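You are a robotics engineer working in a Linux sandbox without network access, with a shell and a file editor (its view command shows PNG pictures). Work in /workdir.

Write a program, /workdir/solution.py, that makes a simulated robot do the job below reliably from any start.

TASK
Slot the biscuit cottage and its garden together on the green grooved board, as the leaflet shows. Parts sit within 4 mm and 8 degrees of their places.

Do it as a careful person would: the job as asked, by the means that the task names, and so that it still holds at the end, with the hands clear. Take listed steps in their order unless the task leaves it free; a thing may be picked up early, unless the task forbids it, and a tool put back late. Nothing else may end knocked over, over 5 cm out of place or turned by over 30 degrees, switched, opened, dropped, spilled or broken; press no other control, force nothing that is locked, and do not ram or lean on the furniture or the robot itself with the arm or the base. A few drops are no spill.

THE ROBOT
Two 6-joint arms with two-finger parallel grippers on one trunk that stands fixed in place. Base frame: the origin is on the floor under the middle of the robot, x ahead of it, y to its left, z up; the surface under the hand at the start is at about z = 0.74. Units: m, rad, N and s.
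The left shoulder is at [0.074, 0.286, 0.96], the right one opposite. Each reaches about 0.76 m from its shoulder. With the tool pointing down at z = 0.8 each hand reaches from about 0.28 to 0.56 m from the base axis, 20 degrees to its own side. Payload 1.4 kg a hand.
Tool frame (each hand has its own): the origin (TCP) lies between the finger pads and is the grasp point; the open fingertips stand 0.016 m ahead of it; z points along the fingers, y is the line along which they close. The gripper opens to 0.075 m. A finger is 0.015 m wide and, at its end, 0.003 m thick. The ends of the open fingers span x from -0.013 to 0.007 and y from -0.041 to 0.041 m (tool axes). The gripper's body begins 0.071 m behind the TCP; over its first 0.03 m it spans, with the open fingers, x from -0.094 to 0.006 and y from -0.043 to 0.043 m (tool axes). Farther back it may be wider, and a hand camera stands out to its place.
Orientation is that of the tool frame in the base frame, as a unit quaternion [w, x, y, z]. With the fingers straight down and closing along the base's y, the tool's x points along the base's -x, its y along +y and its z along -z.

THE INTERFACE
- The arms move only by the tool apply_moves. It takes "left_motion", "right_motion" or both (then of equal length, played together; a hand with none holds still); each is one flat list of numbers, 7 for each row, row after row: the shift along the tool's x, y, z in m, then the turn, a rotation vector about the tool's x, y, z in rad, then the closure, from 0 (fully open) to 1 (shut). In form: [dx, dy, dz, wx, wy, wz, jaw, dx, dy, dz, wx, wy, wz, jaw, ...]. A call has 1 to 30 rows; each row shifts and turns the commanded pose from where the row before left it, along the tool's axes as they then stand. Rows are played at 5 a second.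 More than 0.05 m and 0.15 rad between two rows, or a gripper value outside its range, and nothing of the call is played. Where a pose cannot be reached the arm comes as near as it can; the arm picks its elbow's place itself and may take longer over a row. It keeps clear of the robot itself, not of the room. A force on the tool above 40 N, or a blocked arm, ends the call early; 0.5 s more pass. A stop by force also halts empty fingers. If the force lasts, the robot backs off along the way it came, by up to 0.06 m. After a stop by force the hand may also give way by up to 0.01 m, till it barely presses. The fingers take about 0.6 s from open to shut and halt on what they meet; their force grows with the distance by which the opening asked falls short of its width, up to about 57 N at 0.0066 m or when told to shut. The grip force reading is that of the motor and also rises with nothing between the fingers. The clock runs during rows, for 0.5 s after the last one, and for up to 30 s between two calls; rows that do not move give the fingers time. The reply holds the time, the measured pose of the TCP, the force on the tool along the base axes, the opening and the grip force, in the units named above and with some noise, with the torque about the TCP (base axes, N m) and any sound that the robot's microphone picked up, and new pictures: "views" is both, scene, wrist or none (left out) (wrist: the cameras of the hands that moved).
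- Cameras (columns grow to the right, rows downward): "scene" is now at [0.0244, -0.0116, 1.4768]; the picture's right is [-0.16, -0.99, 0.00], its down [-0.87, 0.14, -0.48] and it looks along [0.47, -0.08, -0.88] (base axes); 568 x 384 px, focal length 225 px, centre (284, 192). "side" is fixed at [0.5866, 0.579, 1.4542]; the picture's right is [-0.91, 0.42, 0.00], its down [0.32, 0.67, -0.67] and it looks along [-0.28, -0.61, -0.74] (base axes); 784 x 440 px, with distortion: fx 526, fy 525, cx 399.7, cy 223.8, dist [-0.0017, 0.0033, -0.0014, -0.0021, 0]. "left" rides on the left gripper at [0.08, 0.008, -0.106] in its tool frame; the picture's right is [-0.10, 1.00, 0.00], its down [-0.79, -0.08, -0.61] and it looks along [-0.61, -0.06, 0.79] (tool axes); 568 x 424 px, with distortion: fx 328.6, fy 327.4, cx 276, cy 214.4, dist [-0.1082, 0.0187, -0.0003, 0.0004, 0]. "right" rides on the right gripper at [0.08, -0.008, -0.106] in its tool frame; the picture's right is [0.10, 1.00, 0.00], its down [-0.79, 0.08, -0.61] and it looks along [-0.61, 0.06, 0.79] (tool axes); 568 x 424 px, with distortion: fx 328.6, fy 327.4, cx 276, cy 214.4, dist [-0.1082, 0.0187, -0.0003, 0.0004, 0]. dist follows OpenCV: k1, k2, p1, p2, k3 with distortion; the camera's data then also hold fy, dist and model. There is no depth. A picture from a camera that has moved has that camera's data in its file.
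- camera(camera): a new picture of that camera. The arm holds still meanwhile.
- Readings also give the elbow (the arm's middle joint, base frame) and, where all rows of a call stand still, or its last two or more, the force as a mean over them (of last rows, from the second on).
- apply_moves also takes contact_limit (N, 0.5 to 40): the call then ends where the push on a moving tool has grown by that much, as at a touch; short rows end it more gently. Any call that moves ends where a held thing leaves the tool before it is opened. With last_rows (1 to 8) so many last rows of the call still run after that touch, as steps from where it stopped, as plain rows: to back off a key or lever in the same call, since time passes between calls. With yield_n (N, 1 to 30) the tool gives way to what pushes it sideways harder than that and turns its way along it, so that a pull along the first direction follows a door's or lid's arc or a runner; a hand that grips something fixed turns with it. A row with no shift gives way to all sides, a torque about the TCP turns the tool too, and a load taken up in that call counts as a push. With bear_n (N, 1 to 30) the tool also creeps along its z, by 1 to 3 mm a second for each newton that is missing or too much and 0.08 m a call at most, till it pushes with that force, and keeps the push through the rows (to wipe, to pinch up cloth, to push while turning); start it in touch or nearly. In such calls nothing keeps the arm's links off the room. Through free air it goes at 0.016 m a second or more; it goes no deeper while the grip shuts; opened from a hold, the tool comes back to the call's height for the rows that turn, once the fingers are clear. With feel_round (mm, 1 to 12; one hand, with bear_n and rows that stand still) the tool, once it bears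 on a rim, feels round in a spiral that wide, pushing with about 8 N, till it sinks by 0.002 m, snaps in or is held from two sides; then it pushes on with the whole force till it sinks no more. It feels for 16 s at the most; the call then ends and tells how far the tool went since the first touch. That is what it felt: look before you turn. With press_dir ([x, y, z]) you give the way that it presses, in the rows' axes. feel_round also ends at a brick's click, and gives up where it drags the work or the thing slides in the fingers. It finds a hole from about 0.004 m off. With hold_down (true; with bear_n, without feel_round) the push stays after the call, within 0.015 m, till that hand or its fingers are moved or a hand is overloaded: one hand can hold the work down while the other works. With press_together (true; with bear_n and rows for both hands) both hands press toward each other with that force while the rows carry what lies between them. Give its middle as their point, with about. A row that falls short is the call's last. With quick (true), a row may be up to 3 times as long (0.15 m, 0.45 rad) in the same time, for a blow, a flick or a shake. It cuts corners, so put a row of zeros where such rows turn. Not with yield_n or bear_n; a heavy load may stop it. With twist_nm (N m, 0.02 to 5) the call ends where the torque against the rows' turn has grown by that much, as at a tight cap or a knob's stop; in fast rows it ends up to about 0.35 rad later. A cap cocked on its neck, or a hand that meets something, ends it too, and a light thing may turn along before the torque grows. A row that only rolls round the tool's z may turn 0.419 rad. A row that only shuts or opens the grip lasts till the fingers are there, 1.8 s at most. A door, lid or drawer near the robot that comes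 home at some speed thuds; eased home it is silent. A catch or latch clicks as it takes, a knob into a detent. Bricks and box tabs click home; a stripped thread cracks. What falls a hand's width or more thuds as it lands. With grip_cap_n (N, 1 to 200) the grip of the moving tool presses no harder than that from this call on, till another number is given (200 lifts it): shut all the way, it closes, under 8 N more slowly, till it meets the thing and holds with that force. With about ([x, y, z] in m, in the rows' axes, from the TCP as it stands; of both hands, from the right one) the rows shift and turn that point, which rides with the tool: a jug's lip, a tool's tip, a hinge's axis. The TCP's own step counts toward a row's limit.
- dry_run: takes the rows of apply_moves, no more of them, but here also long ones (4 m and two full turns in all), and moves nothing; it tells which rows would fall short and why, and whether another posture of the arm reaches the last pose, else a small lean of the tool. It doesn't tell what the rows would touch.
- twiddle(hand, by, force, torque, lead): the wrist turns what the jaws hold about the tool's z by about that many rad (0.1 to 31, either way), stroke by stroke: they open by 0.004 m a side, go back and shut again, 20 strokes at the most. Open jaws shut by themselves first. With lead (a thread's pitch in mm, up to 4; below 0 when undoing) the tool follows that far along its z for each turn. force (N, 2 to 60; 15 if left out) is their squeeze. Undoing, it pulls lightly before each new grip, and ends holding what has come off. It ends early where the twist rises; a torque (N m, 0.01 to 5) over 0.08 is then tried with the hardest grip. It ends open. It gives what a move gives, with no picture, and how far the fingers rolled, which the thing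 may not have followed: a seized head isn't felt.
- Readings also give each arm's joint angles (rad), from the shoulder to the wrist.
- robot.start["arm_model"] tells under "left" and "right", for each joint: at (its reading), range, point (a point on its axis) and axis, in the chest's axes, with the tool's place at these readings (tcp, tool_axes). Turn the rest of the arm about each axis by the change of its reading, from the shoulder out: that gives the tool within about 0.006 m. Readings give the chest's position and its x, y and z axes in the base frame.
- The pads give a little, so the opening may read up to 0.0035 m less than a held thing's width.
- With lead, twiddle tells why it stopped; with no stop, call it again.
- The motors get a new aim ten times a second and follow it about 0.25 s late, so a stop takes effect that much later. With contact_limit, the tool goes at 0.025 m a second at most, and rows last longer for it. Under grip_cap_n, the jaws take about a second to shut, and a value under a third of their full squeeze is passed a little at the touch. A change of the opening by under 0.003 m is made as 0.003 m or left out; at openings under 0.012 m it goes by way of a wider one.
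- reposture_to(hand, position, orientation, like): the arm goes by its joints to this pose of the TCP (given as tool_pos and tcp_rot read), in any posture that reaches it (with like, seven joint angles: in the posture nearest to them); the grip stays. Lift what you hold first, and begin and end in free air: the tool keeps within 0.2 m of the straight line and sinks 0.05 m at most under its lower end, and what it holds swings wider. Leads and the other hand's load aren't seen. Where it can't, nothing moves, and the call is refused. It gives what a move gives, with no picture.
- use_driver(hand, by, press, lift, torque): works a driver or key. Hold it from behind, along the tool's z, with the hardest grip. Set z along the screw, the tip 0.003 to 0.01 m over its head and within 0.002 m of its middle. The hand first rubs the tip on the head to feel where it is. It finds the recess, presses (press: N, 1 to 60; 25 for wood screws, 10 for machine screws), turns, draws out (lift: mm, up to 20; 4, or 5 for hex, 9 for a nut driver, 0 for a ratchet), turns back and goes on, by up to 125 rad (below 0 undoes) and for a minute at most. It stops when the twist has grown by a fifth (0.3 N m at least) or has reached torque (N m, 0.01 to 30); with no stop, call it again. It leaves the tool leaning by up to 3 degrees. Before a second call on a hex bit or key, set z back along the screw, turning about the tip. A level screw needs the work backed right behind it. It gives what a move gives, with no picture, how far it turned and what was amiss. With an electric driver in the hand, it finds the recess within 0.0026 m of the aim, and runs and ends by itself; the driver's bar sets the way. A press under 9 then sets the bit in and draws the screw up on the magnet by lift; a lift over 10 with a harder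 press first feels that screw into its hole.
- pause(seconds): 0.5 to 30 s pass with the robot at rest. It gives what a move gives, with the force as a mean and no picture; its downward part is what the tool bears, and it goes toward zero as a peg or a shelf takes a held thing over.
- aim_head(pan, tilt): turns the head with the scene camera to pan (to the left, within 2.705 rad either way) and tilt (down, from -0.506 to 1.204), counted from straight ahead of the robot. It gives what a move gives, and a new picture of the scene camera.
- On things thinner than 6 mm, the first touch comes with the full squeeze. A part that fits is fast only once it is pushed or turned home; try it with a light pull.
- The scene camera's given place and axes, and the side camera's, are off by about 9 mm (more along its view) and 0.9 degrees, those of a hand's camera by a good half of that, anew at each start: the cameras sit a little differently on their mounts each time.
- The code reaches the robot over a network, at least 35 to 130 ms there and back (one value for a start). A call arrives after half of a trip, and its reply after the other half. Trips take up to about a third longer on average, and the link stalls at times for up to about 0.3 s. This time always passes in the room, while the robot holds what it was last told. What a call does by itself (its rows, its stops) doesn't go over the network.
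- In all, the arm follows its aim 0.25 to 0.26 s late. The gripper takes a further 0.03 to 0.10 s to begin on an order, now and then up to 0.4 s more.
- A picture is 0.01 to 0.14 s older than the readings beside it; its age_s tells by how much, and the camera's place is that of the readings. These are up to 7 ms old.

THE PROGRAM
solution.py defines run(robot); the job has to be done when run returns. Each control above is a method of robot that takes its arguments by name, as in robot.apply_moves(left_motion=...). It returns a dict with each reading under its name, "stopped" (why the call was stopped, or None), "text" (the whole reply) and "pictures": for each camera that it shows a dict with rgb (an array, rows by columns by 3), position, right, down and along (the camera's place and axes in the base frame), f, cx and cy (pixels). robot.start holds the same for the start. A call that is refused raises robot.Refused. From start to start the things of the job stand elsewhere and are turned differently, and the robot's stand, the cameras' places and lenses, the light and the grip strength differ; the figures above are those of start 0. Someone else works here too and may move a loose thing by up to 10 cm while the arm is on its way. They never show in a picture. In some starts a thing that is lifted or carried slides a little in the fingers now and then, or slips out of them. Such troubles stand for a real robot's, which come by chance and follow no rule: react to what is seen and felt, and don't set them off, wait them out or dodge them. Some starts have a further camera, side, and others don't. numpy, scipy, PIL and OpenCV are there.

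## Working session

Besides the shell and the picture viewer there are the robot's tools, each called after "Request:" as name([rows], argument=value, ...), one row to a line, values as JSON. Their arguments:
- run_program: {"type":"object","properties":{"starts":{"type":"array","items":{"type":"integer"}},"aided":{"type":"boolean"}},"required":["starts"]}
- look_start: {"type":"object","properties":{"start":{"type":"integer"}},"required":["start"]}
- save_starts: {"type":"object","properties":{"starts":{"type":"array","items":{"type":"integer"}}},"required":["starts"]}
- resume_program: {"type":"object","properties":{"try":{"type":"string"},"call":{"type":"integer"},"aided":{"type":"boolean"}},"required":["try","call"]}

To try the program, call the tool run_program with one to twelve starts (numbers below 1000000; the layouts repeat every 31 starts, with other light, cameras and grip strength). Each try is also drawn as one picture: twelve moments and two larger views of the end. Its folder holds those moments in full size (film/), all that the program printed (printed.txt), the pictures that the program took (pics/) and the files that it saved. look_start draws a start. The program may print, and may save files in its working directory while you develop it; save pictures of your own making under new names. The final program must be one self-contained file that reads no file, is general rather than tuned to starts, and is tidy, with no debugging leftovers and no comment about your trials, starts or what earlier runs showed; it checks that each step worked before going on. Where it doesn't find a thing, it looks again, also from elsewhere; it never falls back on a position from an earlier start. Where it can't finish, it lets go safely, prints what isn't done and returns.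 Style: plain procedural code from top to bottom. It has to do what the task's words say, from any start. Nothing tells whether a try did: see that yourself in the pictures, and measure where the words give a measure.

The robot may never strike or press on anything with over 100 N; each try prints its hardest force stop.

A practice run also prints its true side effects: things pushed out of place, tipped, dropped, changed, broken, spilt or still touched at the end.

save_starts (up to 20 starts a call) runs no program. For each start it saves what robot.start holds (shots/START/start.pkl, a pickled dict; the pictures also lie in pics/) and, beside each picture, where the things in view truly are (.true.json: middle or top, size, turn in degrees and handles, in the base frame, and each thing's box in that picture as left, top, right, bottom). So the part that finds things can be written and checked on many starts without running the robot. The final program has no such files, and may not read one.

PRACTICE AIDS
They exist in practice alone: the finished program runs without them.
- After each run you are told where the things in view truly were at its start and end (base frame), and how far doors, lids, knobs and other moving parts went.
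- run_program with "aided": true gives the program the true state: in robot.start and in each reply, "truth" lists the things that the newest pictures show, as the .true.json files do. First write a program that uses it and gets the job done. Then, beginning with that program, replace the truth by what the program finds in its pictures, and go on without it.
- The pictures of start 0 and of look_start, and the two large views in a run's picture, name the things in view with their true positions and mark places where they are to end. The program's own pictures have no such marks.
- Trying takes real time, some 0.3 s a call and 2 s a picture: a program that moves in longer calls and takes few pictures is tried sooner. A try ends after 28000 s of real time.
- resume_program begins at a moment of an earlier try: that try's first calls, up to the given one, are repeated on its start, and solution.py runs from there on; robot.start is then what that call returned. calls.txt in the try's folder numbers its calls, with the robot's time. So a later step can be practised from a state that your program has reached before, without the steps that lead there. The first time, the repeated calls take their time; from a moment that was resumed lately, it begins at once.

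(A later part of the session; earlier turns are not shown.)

Request:
run_program(starts=[310,311,312,313,314,315,316,317,318,319])

```text
start 310: the program ran to its end; ended at 1267 s after 723 calls; force stops 0; side effects: none; picture: runs/082_start310/film.png
truly, at the start (base frame, m): grooved board middle [0.317, 0.005, 0.747], turned 93.0 degrees; wall biscuit middle [0.442, 0.273, 0.778], turned -90.0 degrees; wall biscuit middle [0.4, 0.273, 0.778], turned -90.0 degrees; gable biscuit middle [0.526, 0.273, 0.807], turned -90.0 degrees; gable biscuit middle [0.484, 0.273, 0.807], turned -90.0 degrees; cleft tree biscuit middle [0.461, -0.335, 0.784], turned -102.0 degrees; pointed tree biscuit middle [0.524, -0.254, 0.793], turned -102.0 degrees; frog biscuit middle [0.48, -0.245, 0.775], turned -102.0 degrees; toadstool biscuit middle [0.417, -0.326, 0.772], turned -102.0 degrees; fence biscuit middle [0.373, -0.317, 0.767], turned -102.0 degrees; fence biscuit middle [0.392, -0.227, 0.767], turned -102.0 degrees; fence biscuit middle [0.329, -0.307, 0.767], turned -102.0 degrees; fence biscuit middle [0.348, -0.217, 0.767], turned -102.0 degrees; gate biscuit middle [0.436, -0.236, 0.771], turned -102.0 degrees; roof biscuit middle [0.319, 0.285, 0.744], turned -89.0 degrees; roof biscuit middle [0.225, 0.267, 0.744], turned -84.0 degrees
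truly, at the end (base frame, m): grooved board middle [0.315, 0.016, 0.747], turned 94.0 degrees; wall biscuit middle [0.281, 0.006, 0.775], turned -176.0 degrees; wall biscuit middle [0.287, -0.066, 0.775], turned -176.0 degrees; gable biscuit middle [0.249, -0.033, 0.804], turned -86.0 degrees; gable biscuit middle [0.319, -0.028, 0.804], turned -86.0 degrees; cleft tree biscuit middle [0.254, 0.094, 0.781], turned -86.0 degrees; pointed tree biscuit middle [0.255, 0.093, 0.79], turned 4.0 degrees; frog biscuit middle [0.345, 0.081, 0.772], turned -86.0 degrees; toadstool biscuit middle [0.374, -0.065, 0.769], turned -85.0 degrees; fence biscuit middle [0.364, -0.112, 0.764], turned -176.0 degrees; fence biscuit middle [0.412, -0.048, 0.764], turned -86.0 degrees; fence biscuit middle [0.401, 0.095, 0.764], turned -86.0 degrees; fence biscuit middle [0.345, 0.151, 0.764], turned -176.0 degrees; gate biscuit middle [0.407, 0.023, 0.768], turned -86.0 degrees; roof biscuit middle [0.286, -0.068, 0.824], turned -176.0 degrees; roof biscuit middle [0.281, 0.008, 0.824], turned -176.0 degrees

start 311: the program ran to its end; ended at 1222 s after 678 calls; force stops 0; side effects: none; picture: runs/082_start311/film.png
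truly, at the start (base frame, m): grooved board middle [0.421, 0.026, 0.747], turned 5.0 degrees; wall biscuit middle [0.493, 0.27, 0.778], turned -102.0 degrees; wall biscuit middle [0.452, 0.279, 0.778], turned -102.0 degrees; gable biscuit middle [0.575, 0.253, 0.807], turned -102.0 degrees; gable biscuit middle [0.534, 0.262, 0.807], turned -102.0 degrees; cleft tree biscuit middle [0.509, -0.353, 0.784], turned -93.0 degrees; pointed tree biscuit middle [0.558, -0.264, 0.793], turned -93.0 degrees; frog biscuit middle [0.513, -0.262, 0.775], turned -93.0 degrees; toadstool biscuit middle [0.464, -0.351, 0.772], turned -93.0 degrees; fence biscuit middle [0.419, -0.349, 0.767], turned -93.0 degrees; fence biscuit middle [0.423, -0.257, 0.767], turned -93.0 degrees; fence biscuit middle [0.374, -0.347, 0.767], turned -93.0 degrees; fence biscuit middle [0.378, -0.255, 0.767], turned -93.0 degrees; gate biscuit middle [0.468, -0.259, 0.771], turned -93.0 degrees; roof biscuit middle [0.359, 0.244, 0.744], turned -85.0 degrees; roof biscuit middle [0.263, 0.27, 0.744], turned -91.0 degrees
truly, at the end (base frame, m): grooved board middle [0.396, 0.021, 0.747], turned 5.0 degrees; wall biscuit middle [0.385, 0.055, 0.775], turned -85.0 degrees; wall biscuit middle [0.313, 0.048, 0.775], turned -85.0 degrees; gable biscuit middle [0.346, 0.087, 0.804], turned -175.0 degrees; gable biscuit middle [0.352, 0.017, 0.804], turned -175.0 degrees; cleft tree biscuit middle [0.474, 0.083, 0.781], turned 5.0 degrees; pointed tree biscuit middle [0.474, 0.084, 0.79], turned -85.0 degrees; frog biscuit middle [0.462, -0.008, 0.772], turned 5.0 degrees; toadstool biscuit middle [0.317, -0.039, 0.769], turned 5.0 degrees; fence biscuit middle [0.268, -0.031, 0.764], turned 95.0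 degrees; fence biscuit middle [0.475, -0.065, 0.764], turned -175.0 degrees; fence biscuit middle [0.333, -0.077, 0.764], turned -175.0 degrees; fence biscuit middle [0.531, -0.007, 0.764], turned -85.0 degrees; gate biscuit middle [0.405, -0.07, 0.768], turned -175.0 degrees; roof biscuit middle [0.387, 0.055, 0.824], turned -85.0 degrees; roof biscuit middle [0.311, 0.049, 0.824], turned 95.0 degrees

start 312: the program ran to its end; ended at 1161 s after 672 calls; force stops 0; side effects: none; picture: runs/082_start312/film.png
truly, at the start (base frame, m): grooved board middle [0.424, -0.014, 0.747], turned -94.0 degrees; wall biscuit middle [0.487, 0.223, 0.778], turned -89.0 degrees; wall biscuit middle [0.445, 0.223, 0.778], turned -89.0 degrees; gable biscuit middle [0.571, 0.225, 0.807], turned -89.0 degrees; gable biscuit middle [0.529, 0.224, 0.807], turned -89.0 degrees; cleft tree biscuit middle [0.515, -0.322, 0.784], turned -89.0 degrees; pointed tree biscuit middle [0.558, -0.229, 0.793], turned -89.0 degrees; frog biscuit middle [0.513, -0.23, 0.775], turned -89.0 degrees; toadstool biscuit middle [0.47, -0.323, 0.772], turned -89.0 degrees; fence biscuit middle [0.425, -0.324, 0.767], turned -89.0 degrees; fence biscuit middle [0.423, -0.232, 0.767], turned -89.0 degrees; fence biscuit middle [0.38, -0.325, 0.767], turned -89.0 degrees; fence biscuit middle [0.378, -0.233, 0.767], turned -89.0 degrees; gate biscuit middle [0.468, -0.231, 0.771], turned -89.0 degrees; roof biscuit middle [0.366, 0.224, 0.744], turned -100.0 degrees; roof biscuit middle [0.252, 0.252, 0.744], turned -93.0 degrees
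truly, at the end (base frame, m): grooved board middle [0.424, -0.015, 0.747], turned -94.0 degrees; wall biscuit middle [0.465, 0.064, 0.775], turned 176.0 degrees; wall biscuit middle [0.46, -0.008, 0.775], turned 176.0 degrees; gable biscuit middle [0.427, 0.03, 0.804], turned -94.0 degrees; gable biscuit middle [0.497, 0.026, 0.804], turned -94.0 degrees; cleft tree biscuit middle [0.473, -0.1, 0.781], turned -94.0 degrees; pointed tree biscuit middle [0.473, -0.099, 0.79], turned -4.0 degrees; frog biscuit middle [0.385, -0.075, 0.772], turned -93.0 degrees; toadstool biscuit middle [0.377, 0.073, 0.769], turned -93.0 degrees; fence biscuit middle [0.392, 0.12, 0.764], turned -4.0 degrees; fence biscuit middle [0.375, -0.144, 0.764], turned -4.0 degrees; fence biscuit middle [0.327, -0.08, 0.764], turned -93.0 degrees; fence biscuit middle [0.337, 0.063, 0.764], turned -94.0 degrees; gate biscuit middle [0.332, -0.009, 0.768], turned -93.0 degrees; roof biscuit middle [0.465, 0.066, 0.824], turned 176.0 degrees; roof biscuit middle [0.459, -0.01, 0.824], turned 176.0 degrees

start 313: the program ran to its end; ended at 1124 s after 596 calls; force stops 0; side effects: none; picture: runs/082_start313/film.png
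truly, at the start (base frame, m): grooved board middle [0.361, -0.009, 0.747], turned -13.0 degrees; wall biscuit middle [0.448, 0.263, 0.778], turned -90.0 degrees; wall biscuit middle [0.406, 0.263, 0.778], turned -90.0 degrees; gable biscuit middle [0.532, 0.264, 0.807], turned -90.0 degrees; gable biscuit middle [0.49, 0.264, 0.807], turned -90.0 degrees; cleft tree biscuit middle [0.46, -0.336, 0.784], turned -90.0 degrees; pointed tree biscuit middle [0.505, -0.244, 0.793], turned -90.0 degrees; frog biscuit middle [0.46, -0.244, 0.775], turned -90.0 degrees; toadstool biscuit middle [0.415, -0.336, 0.772], turned -90.0 degrees; fence biscuit middle [0.37, -0.336, 0.767], turned -90.0 degrees; fence biscuit middle [0.37, -0.244, 0.767], turned -90.0 degrees; fence biscuit middle [0.325, -0.336, 0.767], turned -90.0 degrees; fence biscuit middle [0.325, -0.244, 0.767], turned -90.0 degrees; gate biscuit middle [0.415, -0.244, 0.771], turned -90.0 degrees; roof biscuit middle [0.324, 0.278, 0.744], turned -83.0 degrees; roof biscuit middle [0.216, 0.29, 0.744], turned -85.0 degrees
truly, at the end (base frame, m): grooved board middle [0.365, -0.012, 0.747], turned -13.0 degrees; wall biscuit middle [0.364, 0.024, 0.775], turned -103.0 degrees; wall biscuit middle [0.294, 0.039, 0.775], turned -103.0 degrees; gable biscuit middle [0.337, 0.066, 0.804], turned 167.0 degrees; gable biscuit middle [0.321, -0.003, 0.804], turned 167.0 degrees; cleft tree biscuit middle [0.457, 0.024, 0.781], turned -13.0 degrees; pointed tree biscuit middle [0.458, 0.024, 0.79], turned -103.0 degrees; frog biscuit middle [0.418, -0.06, 0.772], turned -13.0 degrees; toadstool biscuit middle [0.271, -0.045, 0.769], turned -13.0 degrees; fence biscuit middle [0.485, -0.08, 0.764], turned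 -103.0 degrees; fence biscuit middle [0.227, -0.022, 0.764], turned -103.0 degrees; fence biscuit middle [0.414, -0.117, 0.764], turned -13.0 degrees; fence biscuit middle [0.275, -0.086, 0.764], turned -13.0 degrees; gate biscuit middle [0.345, -0.102, 0.768], turned -13.0 degrees; roof biscuit middle [0.366, 0.024, 0.824], turned -103.0 degrees; roof biscuit middle [0.292, 0.04, 0.824], turned 77.0 degrees

start 314: the program ran to its end; ended at 1108 s after 689 calls; force stops 0; side effects: none; picture: runs/082_start314/film.png
truly, at the start (base frame, m): grooved board middle [0.517, -0.008, 0.747], turned -91.0 degrees; wall biscuit middle [0.599, 0.257, 0.778], turned -94.0 degrees; wall biscuit middle [0.557, 0.26, 0.778], turned -94.0 degrees; gable biscuit middle [0.683, 0.251, 0.807], turned -94.0 degrees; gable biscuit middle [0.641, 0.254, 0.807], turned -94.0 degrees; cleft tree biscuit middle [0.564, -0.339, 0.784], turned -80.0 degrees; pointed tree biscuit middle [0.592, -0.24, 0.793], turned -80.0 degrees; frog biscuit middle [0.548, -0.248, 0.775], turned -80.0 degrees; toadstool biscuit middle [0.519, -0.346, 0.772], turned -80.0 degrees; fence biscuit middle [0.475, -0.354, 0.767], turned -80.0 degrees; fence biscuit middle [0.459, -0.263, 0.767], turned -80.0 degrees; fence biscuit middle [0.431, -0.362, 0.767], turned -80.0 degrees; fence biscuit middle [0.415, -0.271, 0.767], turned -80.0 degrees; gate biscuit middle [0.503, -0.256, 0.771], turned -80.0 degrees; roof biscuit middle [0.469, 0.242, 0.744], turned -83.0 degrees; roof biscuit middle [0.377, 0.213, 0.744], turned -92.0 degrees
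truly, at the end (base frame, m): grooved board middle [0.517, -0.008, 0.747], turned -91.0 degrees; wall biscuit middle [0.554, 0.073, 0.775], turned 179.0 degrees; wall biscuit middle [0.553, 0.001, 0.775], turned 179.0 degrees; gable biscuit middle [0.588, 0.036, 0.804], turned -91.0 degrees; gable biscuit middle [0.518, 0.038, 0.804], turned -91.0 degrees; cleft tree biscuit middle [0.571, -0.09, 0.781], turned -91.0 degrees; pointed tree biscuit middle [0.571, -0.09, 0.79], turned -1.0 degrees; frog biscuit middle [0.481, -0.07, 0.772], turned -91.0 degrees; toadstool biscuit middle [0.465, 0.078, 0.769], turned -90.0 degrees; fence biscuit middle [0.424, -0.078, 0.764], turned -91.0 degrees; fence biscuit middle [0.475, -0.139, 0.764], turned -1.0 degrees; fence biscuit middle [0.426, 0.065, 0.764], turned -91.0 degrees; fence biscuit middle [0.479, 0.125, 0.764], turned -1.0 degrees; gate biscuit middle [0.425, -0.006, 0.768], turned -91.0 degrees; roof biscuit middle [0.553, 0.075, 0.825], turned 179.0 degrees; roof biscuit middle [0.553, -0.001, 0.825], turned 179.0 degrees

start 315: the program ran to its end; ended at 1387 s after 719 calls; force stops 0; side effects: none; picture: runs/082_start315/film.png
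truly, at the start (base frame, m): grooved board middle [0.374, -0.005, 0.747], turned -86.0 degrees; wall biscuit middle [0.429, 0.265, 0.778], turned -82.0 degrees; wall biscuit middle [0.388, 0.259, 0.778], turned -82.0 degrees; gable biscuit middle [0.513, 0.276, 0.807], turned -82.0 degrees; gable biscuit middle [0.471, 0.27, 0.807], turned -82.0 degrees; cleft tree biscuit middle [0.481, -0.346, 0.784], turned -94.0 degrees; pointed tree biscuit middle [0.533, -0.258, 0.793], turned -94.0 degrees; frog biscuit middle [0.488, -0.254, 0.775], turned -94.0 degrees; toadstool biscuit middle [0.437, -0.343, 0.772], turned -94.0 degrees; fence biscuit middle [0.392, -0.34, 0.767], turned -94.0 degrees; fence biscuit middle [0.398, -0.248, 0.767], turned -94.0 degrees; fence biscuit middle [0.347, -0.337, 0.767], turned -94.0 degrees; fence biscuit middle [0.353, -0.245, 0.767], turned -94.0 degrees; gate biscuit middle [0.443, -0.251, 0.771], turned -94.0 degrees; roof biscuit middle [0.309, 0.233, 0.744], turned -99.0 degrees; roof biscuit middle [0.223, 0.228, 0.744], turned -87.0 degrees
truly, at the end (base frame, m): grooved board middle [0.374, 0.026, 0.747], turned -86.0 degrees; wall biscuit middle [0.409, 0.037, 0.775], turned -176.0 degrees; wall biscuit middle [0.404, 0.109, 0.775], turned -176.0 degrees; gable biscuit middle [0.441, 0.075, 0.804], turned -86.0 degrees; gable biscuit middle [0.372, 0.07, 0.804], turned -86.0 degrees; cleft tree biscuit middle [0.434, -0.052, 0.781], turned -86.0 degrees; pointed tree biscuit middle [0.434, -0.052, 0.79], turned 4.0 degrees; frog biscuit middle [0.343, -0.038, 0.772], turned -86.0 degrees; toadstool biscuit middle [0.315, 0.108, 0.769], turned 94.0 degrees; fence biscuit middle [0.277, 0.092, 0.764], turned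 94.0 degrees; fence biscuit middle [0.287, -0.053, 0.764], turned -86.0 degrees; fence biscuit middle [0.343, -0.108, 0.764], turned 4.0 degrees; fence biscuit middle [0.326, 0.155, 0.764], turned 4.0 degrees; gate biscuit middle [0.282, 0.02, 0.768], turned 94.0 degrees; roof biscuit middle [0.409, 0.035, 0.824], turned -176.0 degrees; roof biscuit middle [0.404, 0.11, 0.824], turned -176.0 degrees

start 316: the program ran to its end; ended at 565 s after 183 calls; force stops 0; side effects: none; picture: runs/082_start316/film.png
truly, at the start (base frame, m): grooved board middle [0.387, -0.078, 0.747], turned 95.0 degrees; wall biscuit middle [0.543, 0.194, 0.778], turned -92.0 degrees; wall biscuit middle [0.501, 0.195, 0.778], turned -92.0 degrees; gable biscuit middle [0.627, 0.191, 0.807], turned -92.0 degrees; gable biscuit middle [0.585, 0.192, 0.807], turned -92.0 degrees; cleft tree biscuit middle [0.553, -0.415, 0.784], turned -97.0 degrees; pointed tree biscuit middle [0.608, -0.329, 0.793], turned -97.0 degrees; frog biscuit middle [0.564, -0.323, 0.775], turned -97.0 degrees; toadstool biscuit middle [0.508, -0.41, 0.772], turned -97.0 degrees; fence biscuit middle [0.464, -0.405, 0.767], turned -97.0 degrees; fence biscuit middle [0.474, -0.313, 0.767], turned -97.0 degrees; fence biscuit middle [0.419, -0.399, 0.767], turned -97.0 degrees; fence biscuit middle [0.429, -0.308, 0.767], turned -97.0 degrees; gate biscuit middle [0.519, -0.318, 0.771], turned -97.0 degrees; roof biscuit middle [0.412, 0.216, 0.744], turned -83.0 degrees; roof biscuit middle [0.319, 0.239, 0.744], turned -89.0 degrees
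truly, at the end (base frame, m): grooved board middle [0.452, -0.083, 0.747], turned 95.0 degrees; wall biscuit middle [0.543, 0.194, 0.778], turned -92.0 degrees; wall biscuit middle [0.501, 0.195, 0.778], turned -92.0 degrees; gable biscuit middle [0.627, 0.191, 0.807], turned -92.0 degrees; gable biscuit middle [0.585, 0.192, 0.807], turned -92.0 degrees; cleft tree biscuit middle [0.566, -0.435, 0.784], turned -98.0 degrees; pointed tree biscuit middle [0.623, -0.347, 0.793], turned -98.0 degrees; frog biscuit middle [0.578, -0.341, 0.775], turned -98.0 degrees; toadstool biscuit middle [0.521, -0.426, 0.772], turned -98.0 degrees; fence biscuit middle [0.476, -0.42, 0.767], turned -98.0 degrees; fence biscuit middle [0.489, -0.329, 0.767], turned -98.0 degrees; fence biscuit middle [0.432, -0.414, 0.767], turned -98.0 degrees; fence biscuit middle [0.444, -0.323, 0.767], turned -98.0 degrees; gate biscuit middle [0.533, -0.334, 0.771], turned -98.0 degrees; roof biscuit middle [0.412, 0.216, 0.744], turned -83.0 degrees; roof biscuit middle [0.319, 0.239, 0.744], turned -89.0 degrees
Not done: 1 x cleft tree not in place.
Not done: 2 x wall not in place.
Not done: 1 x pointed tree not in place.
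Not done: 2 x gable not in place.
Not done: 2 x roof not in place.
Not done: 1 x toadstool not in place.
Not done: 1 x frog not in place.
Not done: 2 x gumdrop not in place.
Not done: 1 x gate not in place.
Not done: 4 x fence not in place.

start 317: the program ran to its end; ended at 1050 s after 627 calls; force stops 0; side effects: none; picture: runs/082_start317/film.png
truly, at the start (base frame, m): grooved board middle [0.467, -0.034, 0.747], turned -86.0 degrees; wall biscuit middle [0.538, 0.221, 0.778], turned -84.0 degrees; wall biscuit middle [0.496, 0.217, 0.778], turned -84.0 degrees; gable biscuit middle [0.622, 0.23, 0.807], turned -84.0 degrees; gable biscuit middle [0.58, 0.225, 0.807], turned -84.0 degrees; cleft tree biscuit middle [0.583, -0.357, 0.784], turned -82.0 degrees; pointed tree biscuit middle [0.616, -0.26, 0.793], turned -82.0 degrees; frog biscuit middle [0.571, -0.266, 0.775], turned -82.0 degrees; toadstool biscuit middle [0.539, -0.363, 0.772], turned -82.0 degrees; fence biscuit middle [0.494, -0.369, 0.767], turned -82.0 degrees; fence biscuit middle [0.482, -0.278, 0.767], turned -82.0 degrees; fence biscuit middle [0.45, -0.375, 0.767], turned -82.0 degrees; fence biscuit middle [0.438, -0.284, 0.767], turned -82.0 degrees; gate biscuit middle [0.527, -0.272, 0.771], turned -82.0 degrees; roof biscuit middle [0.414, 0.269, 0.744], turned -81.0 degrees; roof biscuit middle [0.322, 0.199, 0.744], turned -81.0 degrees
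truly, at the end (base frame, m): grooved board middle [0.468, -0.033, 0.747], turned -86.0 degrees; wall biscuit middle [0.498, 0.05, 0.775], turned -176.0 degrees; wall biscuit middle [0.503, -0.022, 0.775], turned -176.0 degrees; gable biscuit middle [0.466, 0.011, 0.804], turned -86.0 degrees; gable biscuit middle [0.535, 0.016, 0.804], turned -86.0 degrees; cleft tree biscuit middle [0.529, -0.111, 0.781], turned -86.0 degrees; pointed tree biscuit middle [0.528, -0.11, 0.79], turned 4.0 degrees; frog biscuit middle [0.438, -0.098, 0.772], turned -86.0 degrees; toadstool biscuit middle [0.409, 0.047, 0.769], turned -85.0 degrees; fence biscuit middle [0.419, 0.096, 0.764], turned 4.0 degrees; fence biscuit middle [0.381, -0.112, 0.764], turned -86.0 degrees; fence biscuit middle [0.438, -0.168, 0.764], turned 4.0 degrees; fence biscuit middle [0.371, 0.031, 0.764], turned -86.0 degrees; gate biscuit middle [0.376, -0.04, 0.768], turned -86.0 degrees; roof biscuit middle [0.498, 0.051, 0.824], turned 4.0 degrees; roof biscuit middle [0.503, -0.025, 0.824], turned -176.0 degrees

start 318: the program ran to its end; ended at 1103 s after 612 calls; force stops 0; side effects: none; picture: runs/082_start318/film.png
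truly, at the start (base frame, m): grooved board middle [0.489, -0.138, 0.747], turned -90.0 degrees; wall biscuit middle [0.582, 0.132, 0.778], turned -92.0 degrees; wall biscuit middle [0.54, 0.133, 0.778], turned -92.0 degrees; gable biscuit middle [0.666, 0.129, 0.807], turned -92.0 degrees; gable biscuit middle [0.624, 0.131, 0.807], turned -92.0 degrees; cleft tree biscuit middle [0.609, -0.449, 0.784], turned -92.0 degrees; pointed tree biscuit middle [0.657, -0.358, 0.793], turned -92.0 degrees; frog biscuit middle [0.612, -0.357, 0.775], turned -92.0 degrees; toadstool biscuit middle [0.564, -0.447, 0.772], turned -92.0 degrees; fence biscuit middle [0.519, -0.446, 0.767], turned -92.0 degrees; fence biscuit middle [0.522, -0.354, 0.767], turned -92.0 degrees; fence biscuit middle [0.474, -0.444, 0.767], turned -92.0 degrees; fence biscuit middle [0.478, -0.352, 0.767], turned -92.0 degrees; gate biscuit middle [0.567, -0.355, 0.771], turned -92.0 degrees; roof biscuit middle [0.463, 0.124, 0.744], turned -92.0 degrees; roof biscuit middle [0.379, 0.171, 0.744], turned -85.0 degrees
truly, at the end (base frame, m): grooved board middle [0.49, -0.142, 0.747], turned -91.0 degrees; wall biscuit middle [0.526, -0.061, 0.775], turned 179.0 degrees; wall biscuit middle [0.525, -0.133, 0.775], turned 179.0 degrees; gable biscuit middle [0.56, -0.097, 0.804], turned -91.0 degrees; gable biscuit middle [0.491, -0.097, 0.804], turned -91.0 degrees; cleft tree biscuit middle [0.544, -0.225, 0.781], turned -91.0 degrees; pointed tree biscuit middle [0.544, -0.224, 0.79], turned -1.0 degrees; frog biscuit middle [0.454, -0.203, 0.772], turned -91.0 degrees; toadstool biscuit middle [0.438, -0.056, 0.769], turned -91.0 degrees; fence biscuit middle [0.452, -0.009, 0.764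], turned -1.0 degrees; fence biscuit middle [0.448, -0.273, 0.764], turned 179.0 degrees; fence biscuit middle [0.397, -0.212, 0.764], turned -91.0 degrees; fence biscuit middle [0.399, -0.069, 0.764], turned -91.0 degrees; gate biscuit middle [0.398, -0.14, 0.768], turned -91.0 degrees; roof biscuit middle [0.525, -0.059, 0.824], turned -1.0 degrees; roof biscuit middle [0.525, -0.135, 0.824], turned 179.0 degrees

start 319: the program ran to its end; ended at 1151 s after 617 calls; force stops 0; side effects: none; picture: runs/082_start319/film.png
truly, at the start (base frame, m): grooved board middle [0.454, 0.017, 0.747], turned 7.0 degrees; wall biscuit middle [0.543, 0.256, 0.778], turned -100.0 degrees; wall biscuit middle [0.502, 0.264, 0.778], turned -100.0 degrees; gable biscuit middle [0.626, 0.241, 0.807], turned -100.0 degrees; gable biscuit middle [0.585, 0.248, 0.807], turned -100.0 degrees; cleft tree biscuit middle [0.57, -0.34, 0.784], turned -77.0 degrees; pointed tree biscuit middle [0.594, -0.24, 0.793], turned -77.0 degrees; frog biscuit middle [0.55, -0.25, 0.775], turned -77.0 degrees; toadstool biscuit middle [0.526, -0.349, 0.772], turned -77.0 degrees; fence biscuit middle [0.482, -0.359, 0.767], turned -77.0 degrees; fence biscuit middle [0.462, -0.269, 0.767], turned -77.0 degrees; fence biscuit middle [0.438, -0.369, 0.767], turned -77.0 degrees; fence biscuit middle [0.418, -0.279, 0.767], turned -77.0 degrees; gate biscuit middle [0.506, -0.26, 0.771], turned -77.0 degrees; roof biscuit middle [0.421, 0.218, 0.744], turned -95.0 degrees; roof biscuit middle [0.318, 0.258, 0.744], turned -77.0 degrees
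truly, at the end (base frame, m): grooved board middle [0.433, 0.016, 0.747], turned 7.0 degrees; wall biscuit middle [0.419, 0.049, 0.775], turned -83.0 degrees; wall biscuit middle [0.348, 0.04, 0.775], turned -83.0 degrees; gable biscuit middle [0.379, 0.08, 0.804], turned -173.0 degrees; gable biscuit middle [0.388, 0.01, 0.804], turned -173.0 degrees; cleft tree biscuit middle [0.508, 0.081, 0.781], turned 7.0 degrees; pointed tree biscuit middle [0.508, 0.081, 0.79], turned -83.0 degrees; frog biscuit middle [0.499, -0.011, 0.772], turned 7.0 degrees; toadstool biscuit middle [0.355, -0.047, 0.769], turned 7.0 degrees; fence biscuit middle [0.373, -0.084, 0.764], turned 7.0 degrees; fence biscuit middle [0.307, -0.04, 0.764], turned 97.0 degrees; fence biscuit middle [0.516, -0.066, 0.764], turned -173.0 degrees; fence biscuit middle [0.568, -0.006, 0.764], turned -83.0 degrees; gate biscuit middle [0.445, -0.075, 0.768], turned -173.0 degrees; roof biscuit middle [0.346, 0.04, 0.824], turned 97.0 degrees; roof biscuit middle [0.421, 0.05, 0.824], turned -83.0 degrees
```

View /workdir/runs/082_start316/film.png

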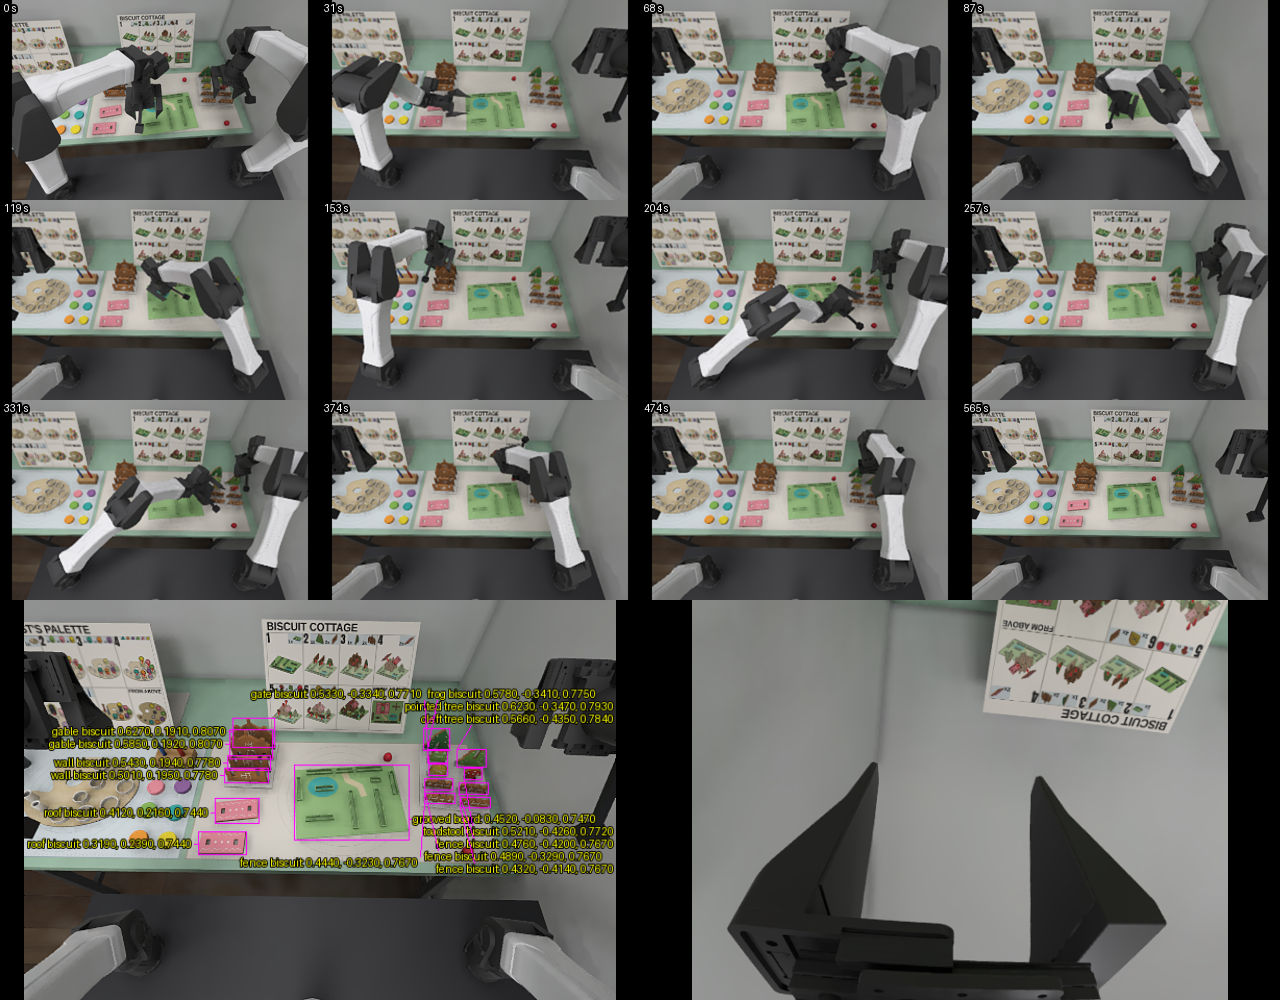

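```bash
cd /workdir && cut -c1-170 runs/082_start316/calls.txt | sed -n 1,190p | awk '{print}' | head -60; ls runs/082_start316 runs/082_start316/pics | head -30
```

```text
1 4.3 s apply_moves
2 7.2 s apply_moves
3 8.5 s aim_head
4 8.6 s camera
5 31.4 s apply_moves
6 31.5 s camera
7 37.3 s apply_moves
8 37.4 s camera
9 41.5 s apply_moves
10 41.6 s camera
11 45.9 s apply_moves
12 46.0 s camera
13 50.5 s apply_moves
14 50.6 s camera
15 57.6 s apply_moves
16 59.6 s apply_moves
17 68.3 s apply_moves
18 70.0 s apply_moves
19 70.0 s camera
20 75.4 s apply_moves
21 75.5 s camera
22 81.7 s apply_moves
23 81.8 s camera
24 87.2 s apply_moves
25 87.3 s camera
26 95.4 s apply_moves
27 96.8 s apply_moves
28 96.9 s camera
29 104.0 s apply_moves
30 108.2 s apply_moves
31 108.3 s camera
32 118.9 s apply_moves
33 119.0 s camera
34 126.4 s apply_moves
35 129.2 s apply_moves
36 135.1 s apply_moves
37 135.2 s camera
38 142.7 s apply_moves
39 144.3 s apply_moves
40 144.4 s camera
41 152.6 s apply_moves
42 154.8 s apply_moves
43 159.6 s apply_moves
44 159.7 s camera
45 167.8 s apply_moves
46 169.8 s apply_moves
47 169.9 s camera
48 172.7 s apply_moves
49 172.7 s camera
50 177.8 s apply_moves
51 177.8 s camera
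52 184.7 s apply_moves
53 184.8 s camera
54 191.8 s apply_moves
55 191.8 s camera
56 201.1 s apply_moves
57 203.9 s apply_moves
58 204.0 s camera
59 205.2 s apply_moves
60 207.0 s apply_moves
runs/082_start316:
calls.txt
film
film.png
pics
printed.txt
solution.py

runs/082_start316/pics:
000_left.json
000_left.png
000_right.json
000_right.png
000_scene.json
000_scene.png
000_side.json
000_side.png
004_scene.json
004_scene.png
005_scene.json
005_scene.png
008_left.json
008_left.png
011_left.json
011_left.png
013_left.json
013_left.png
016_left.json
016_left.png
018_left.json
```

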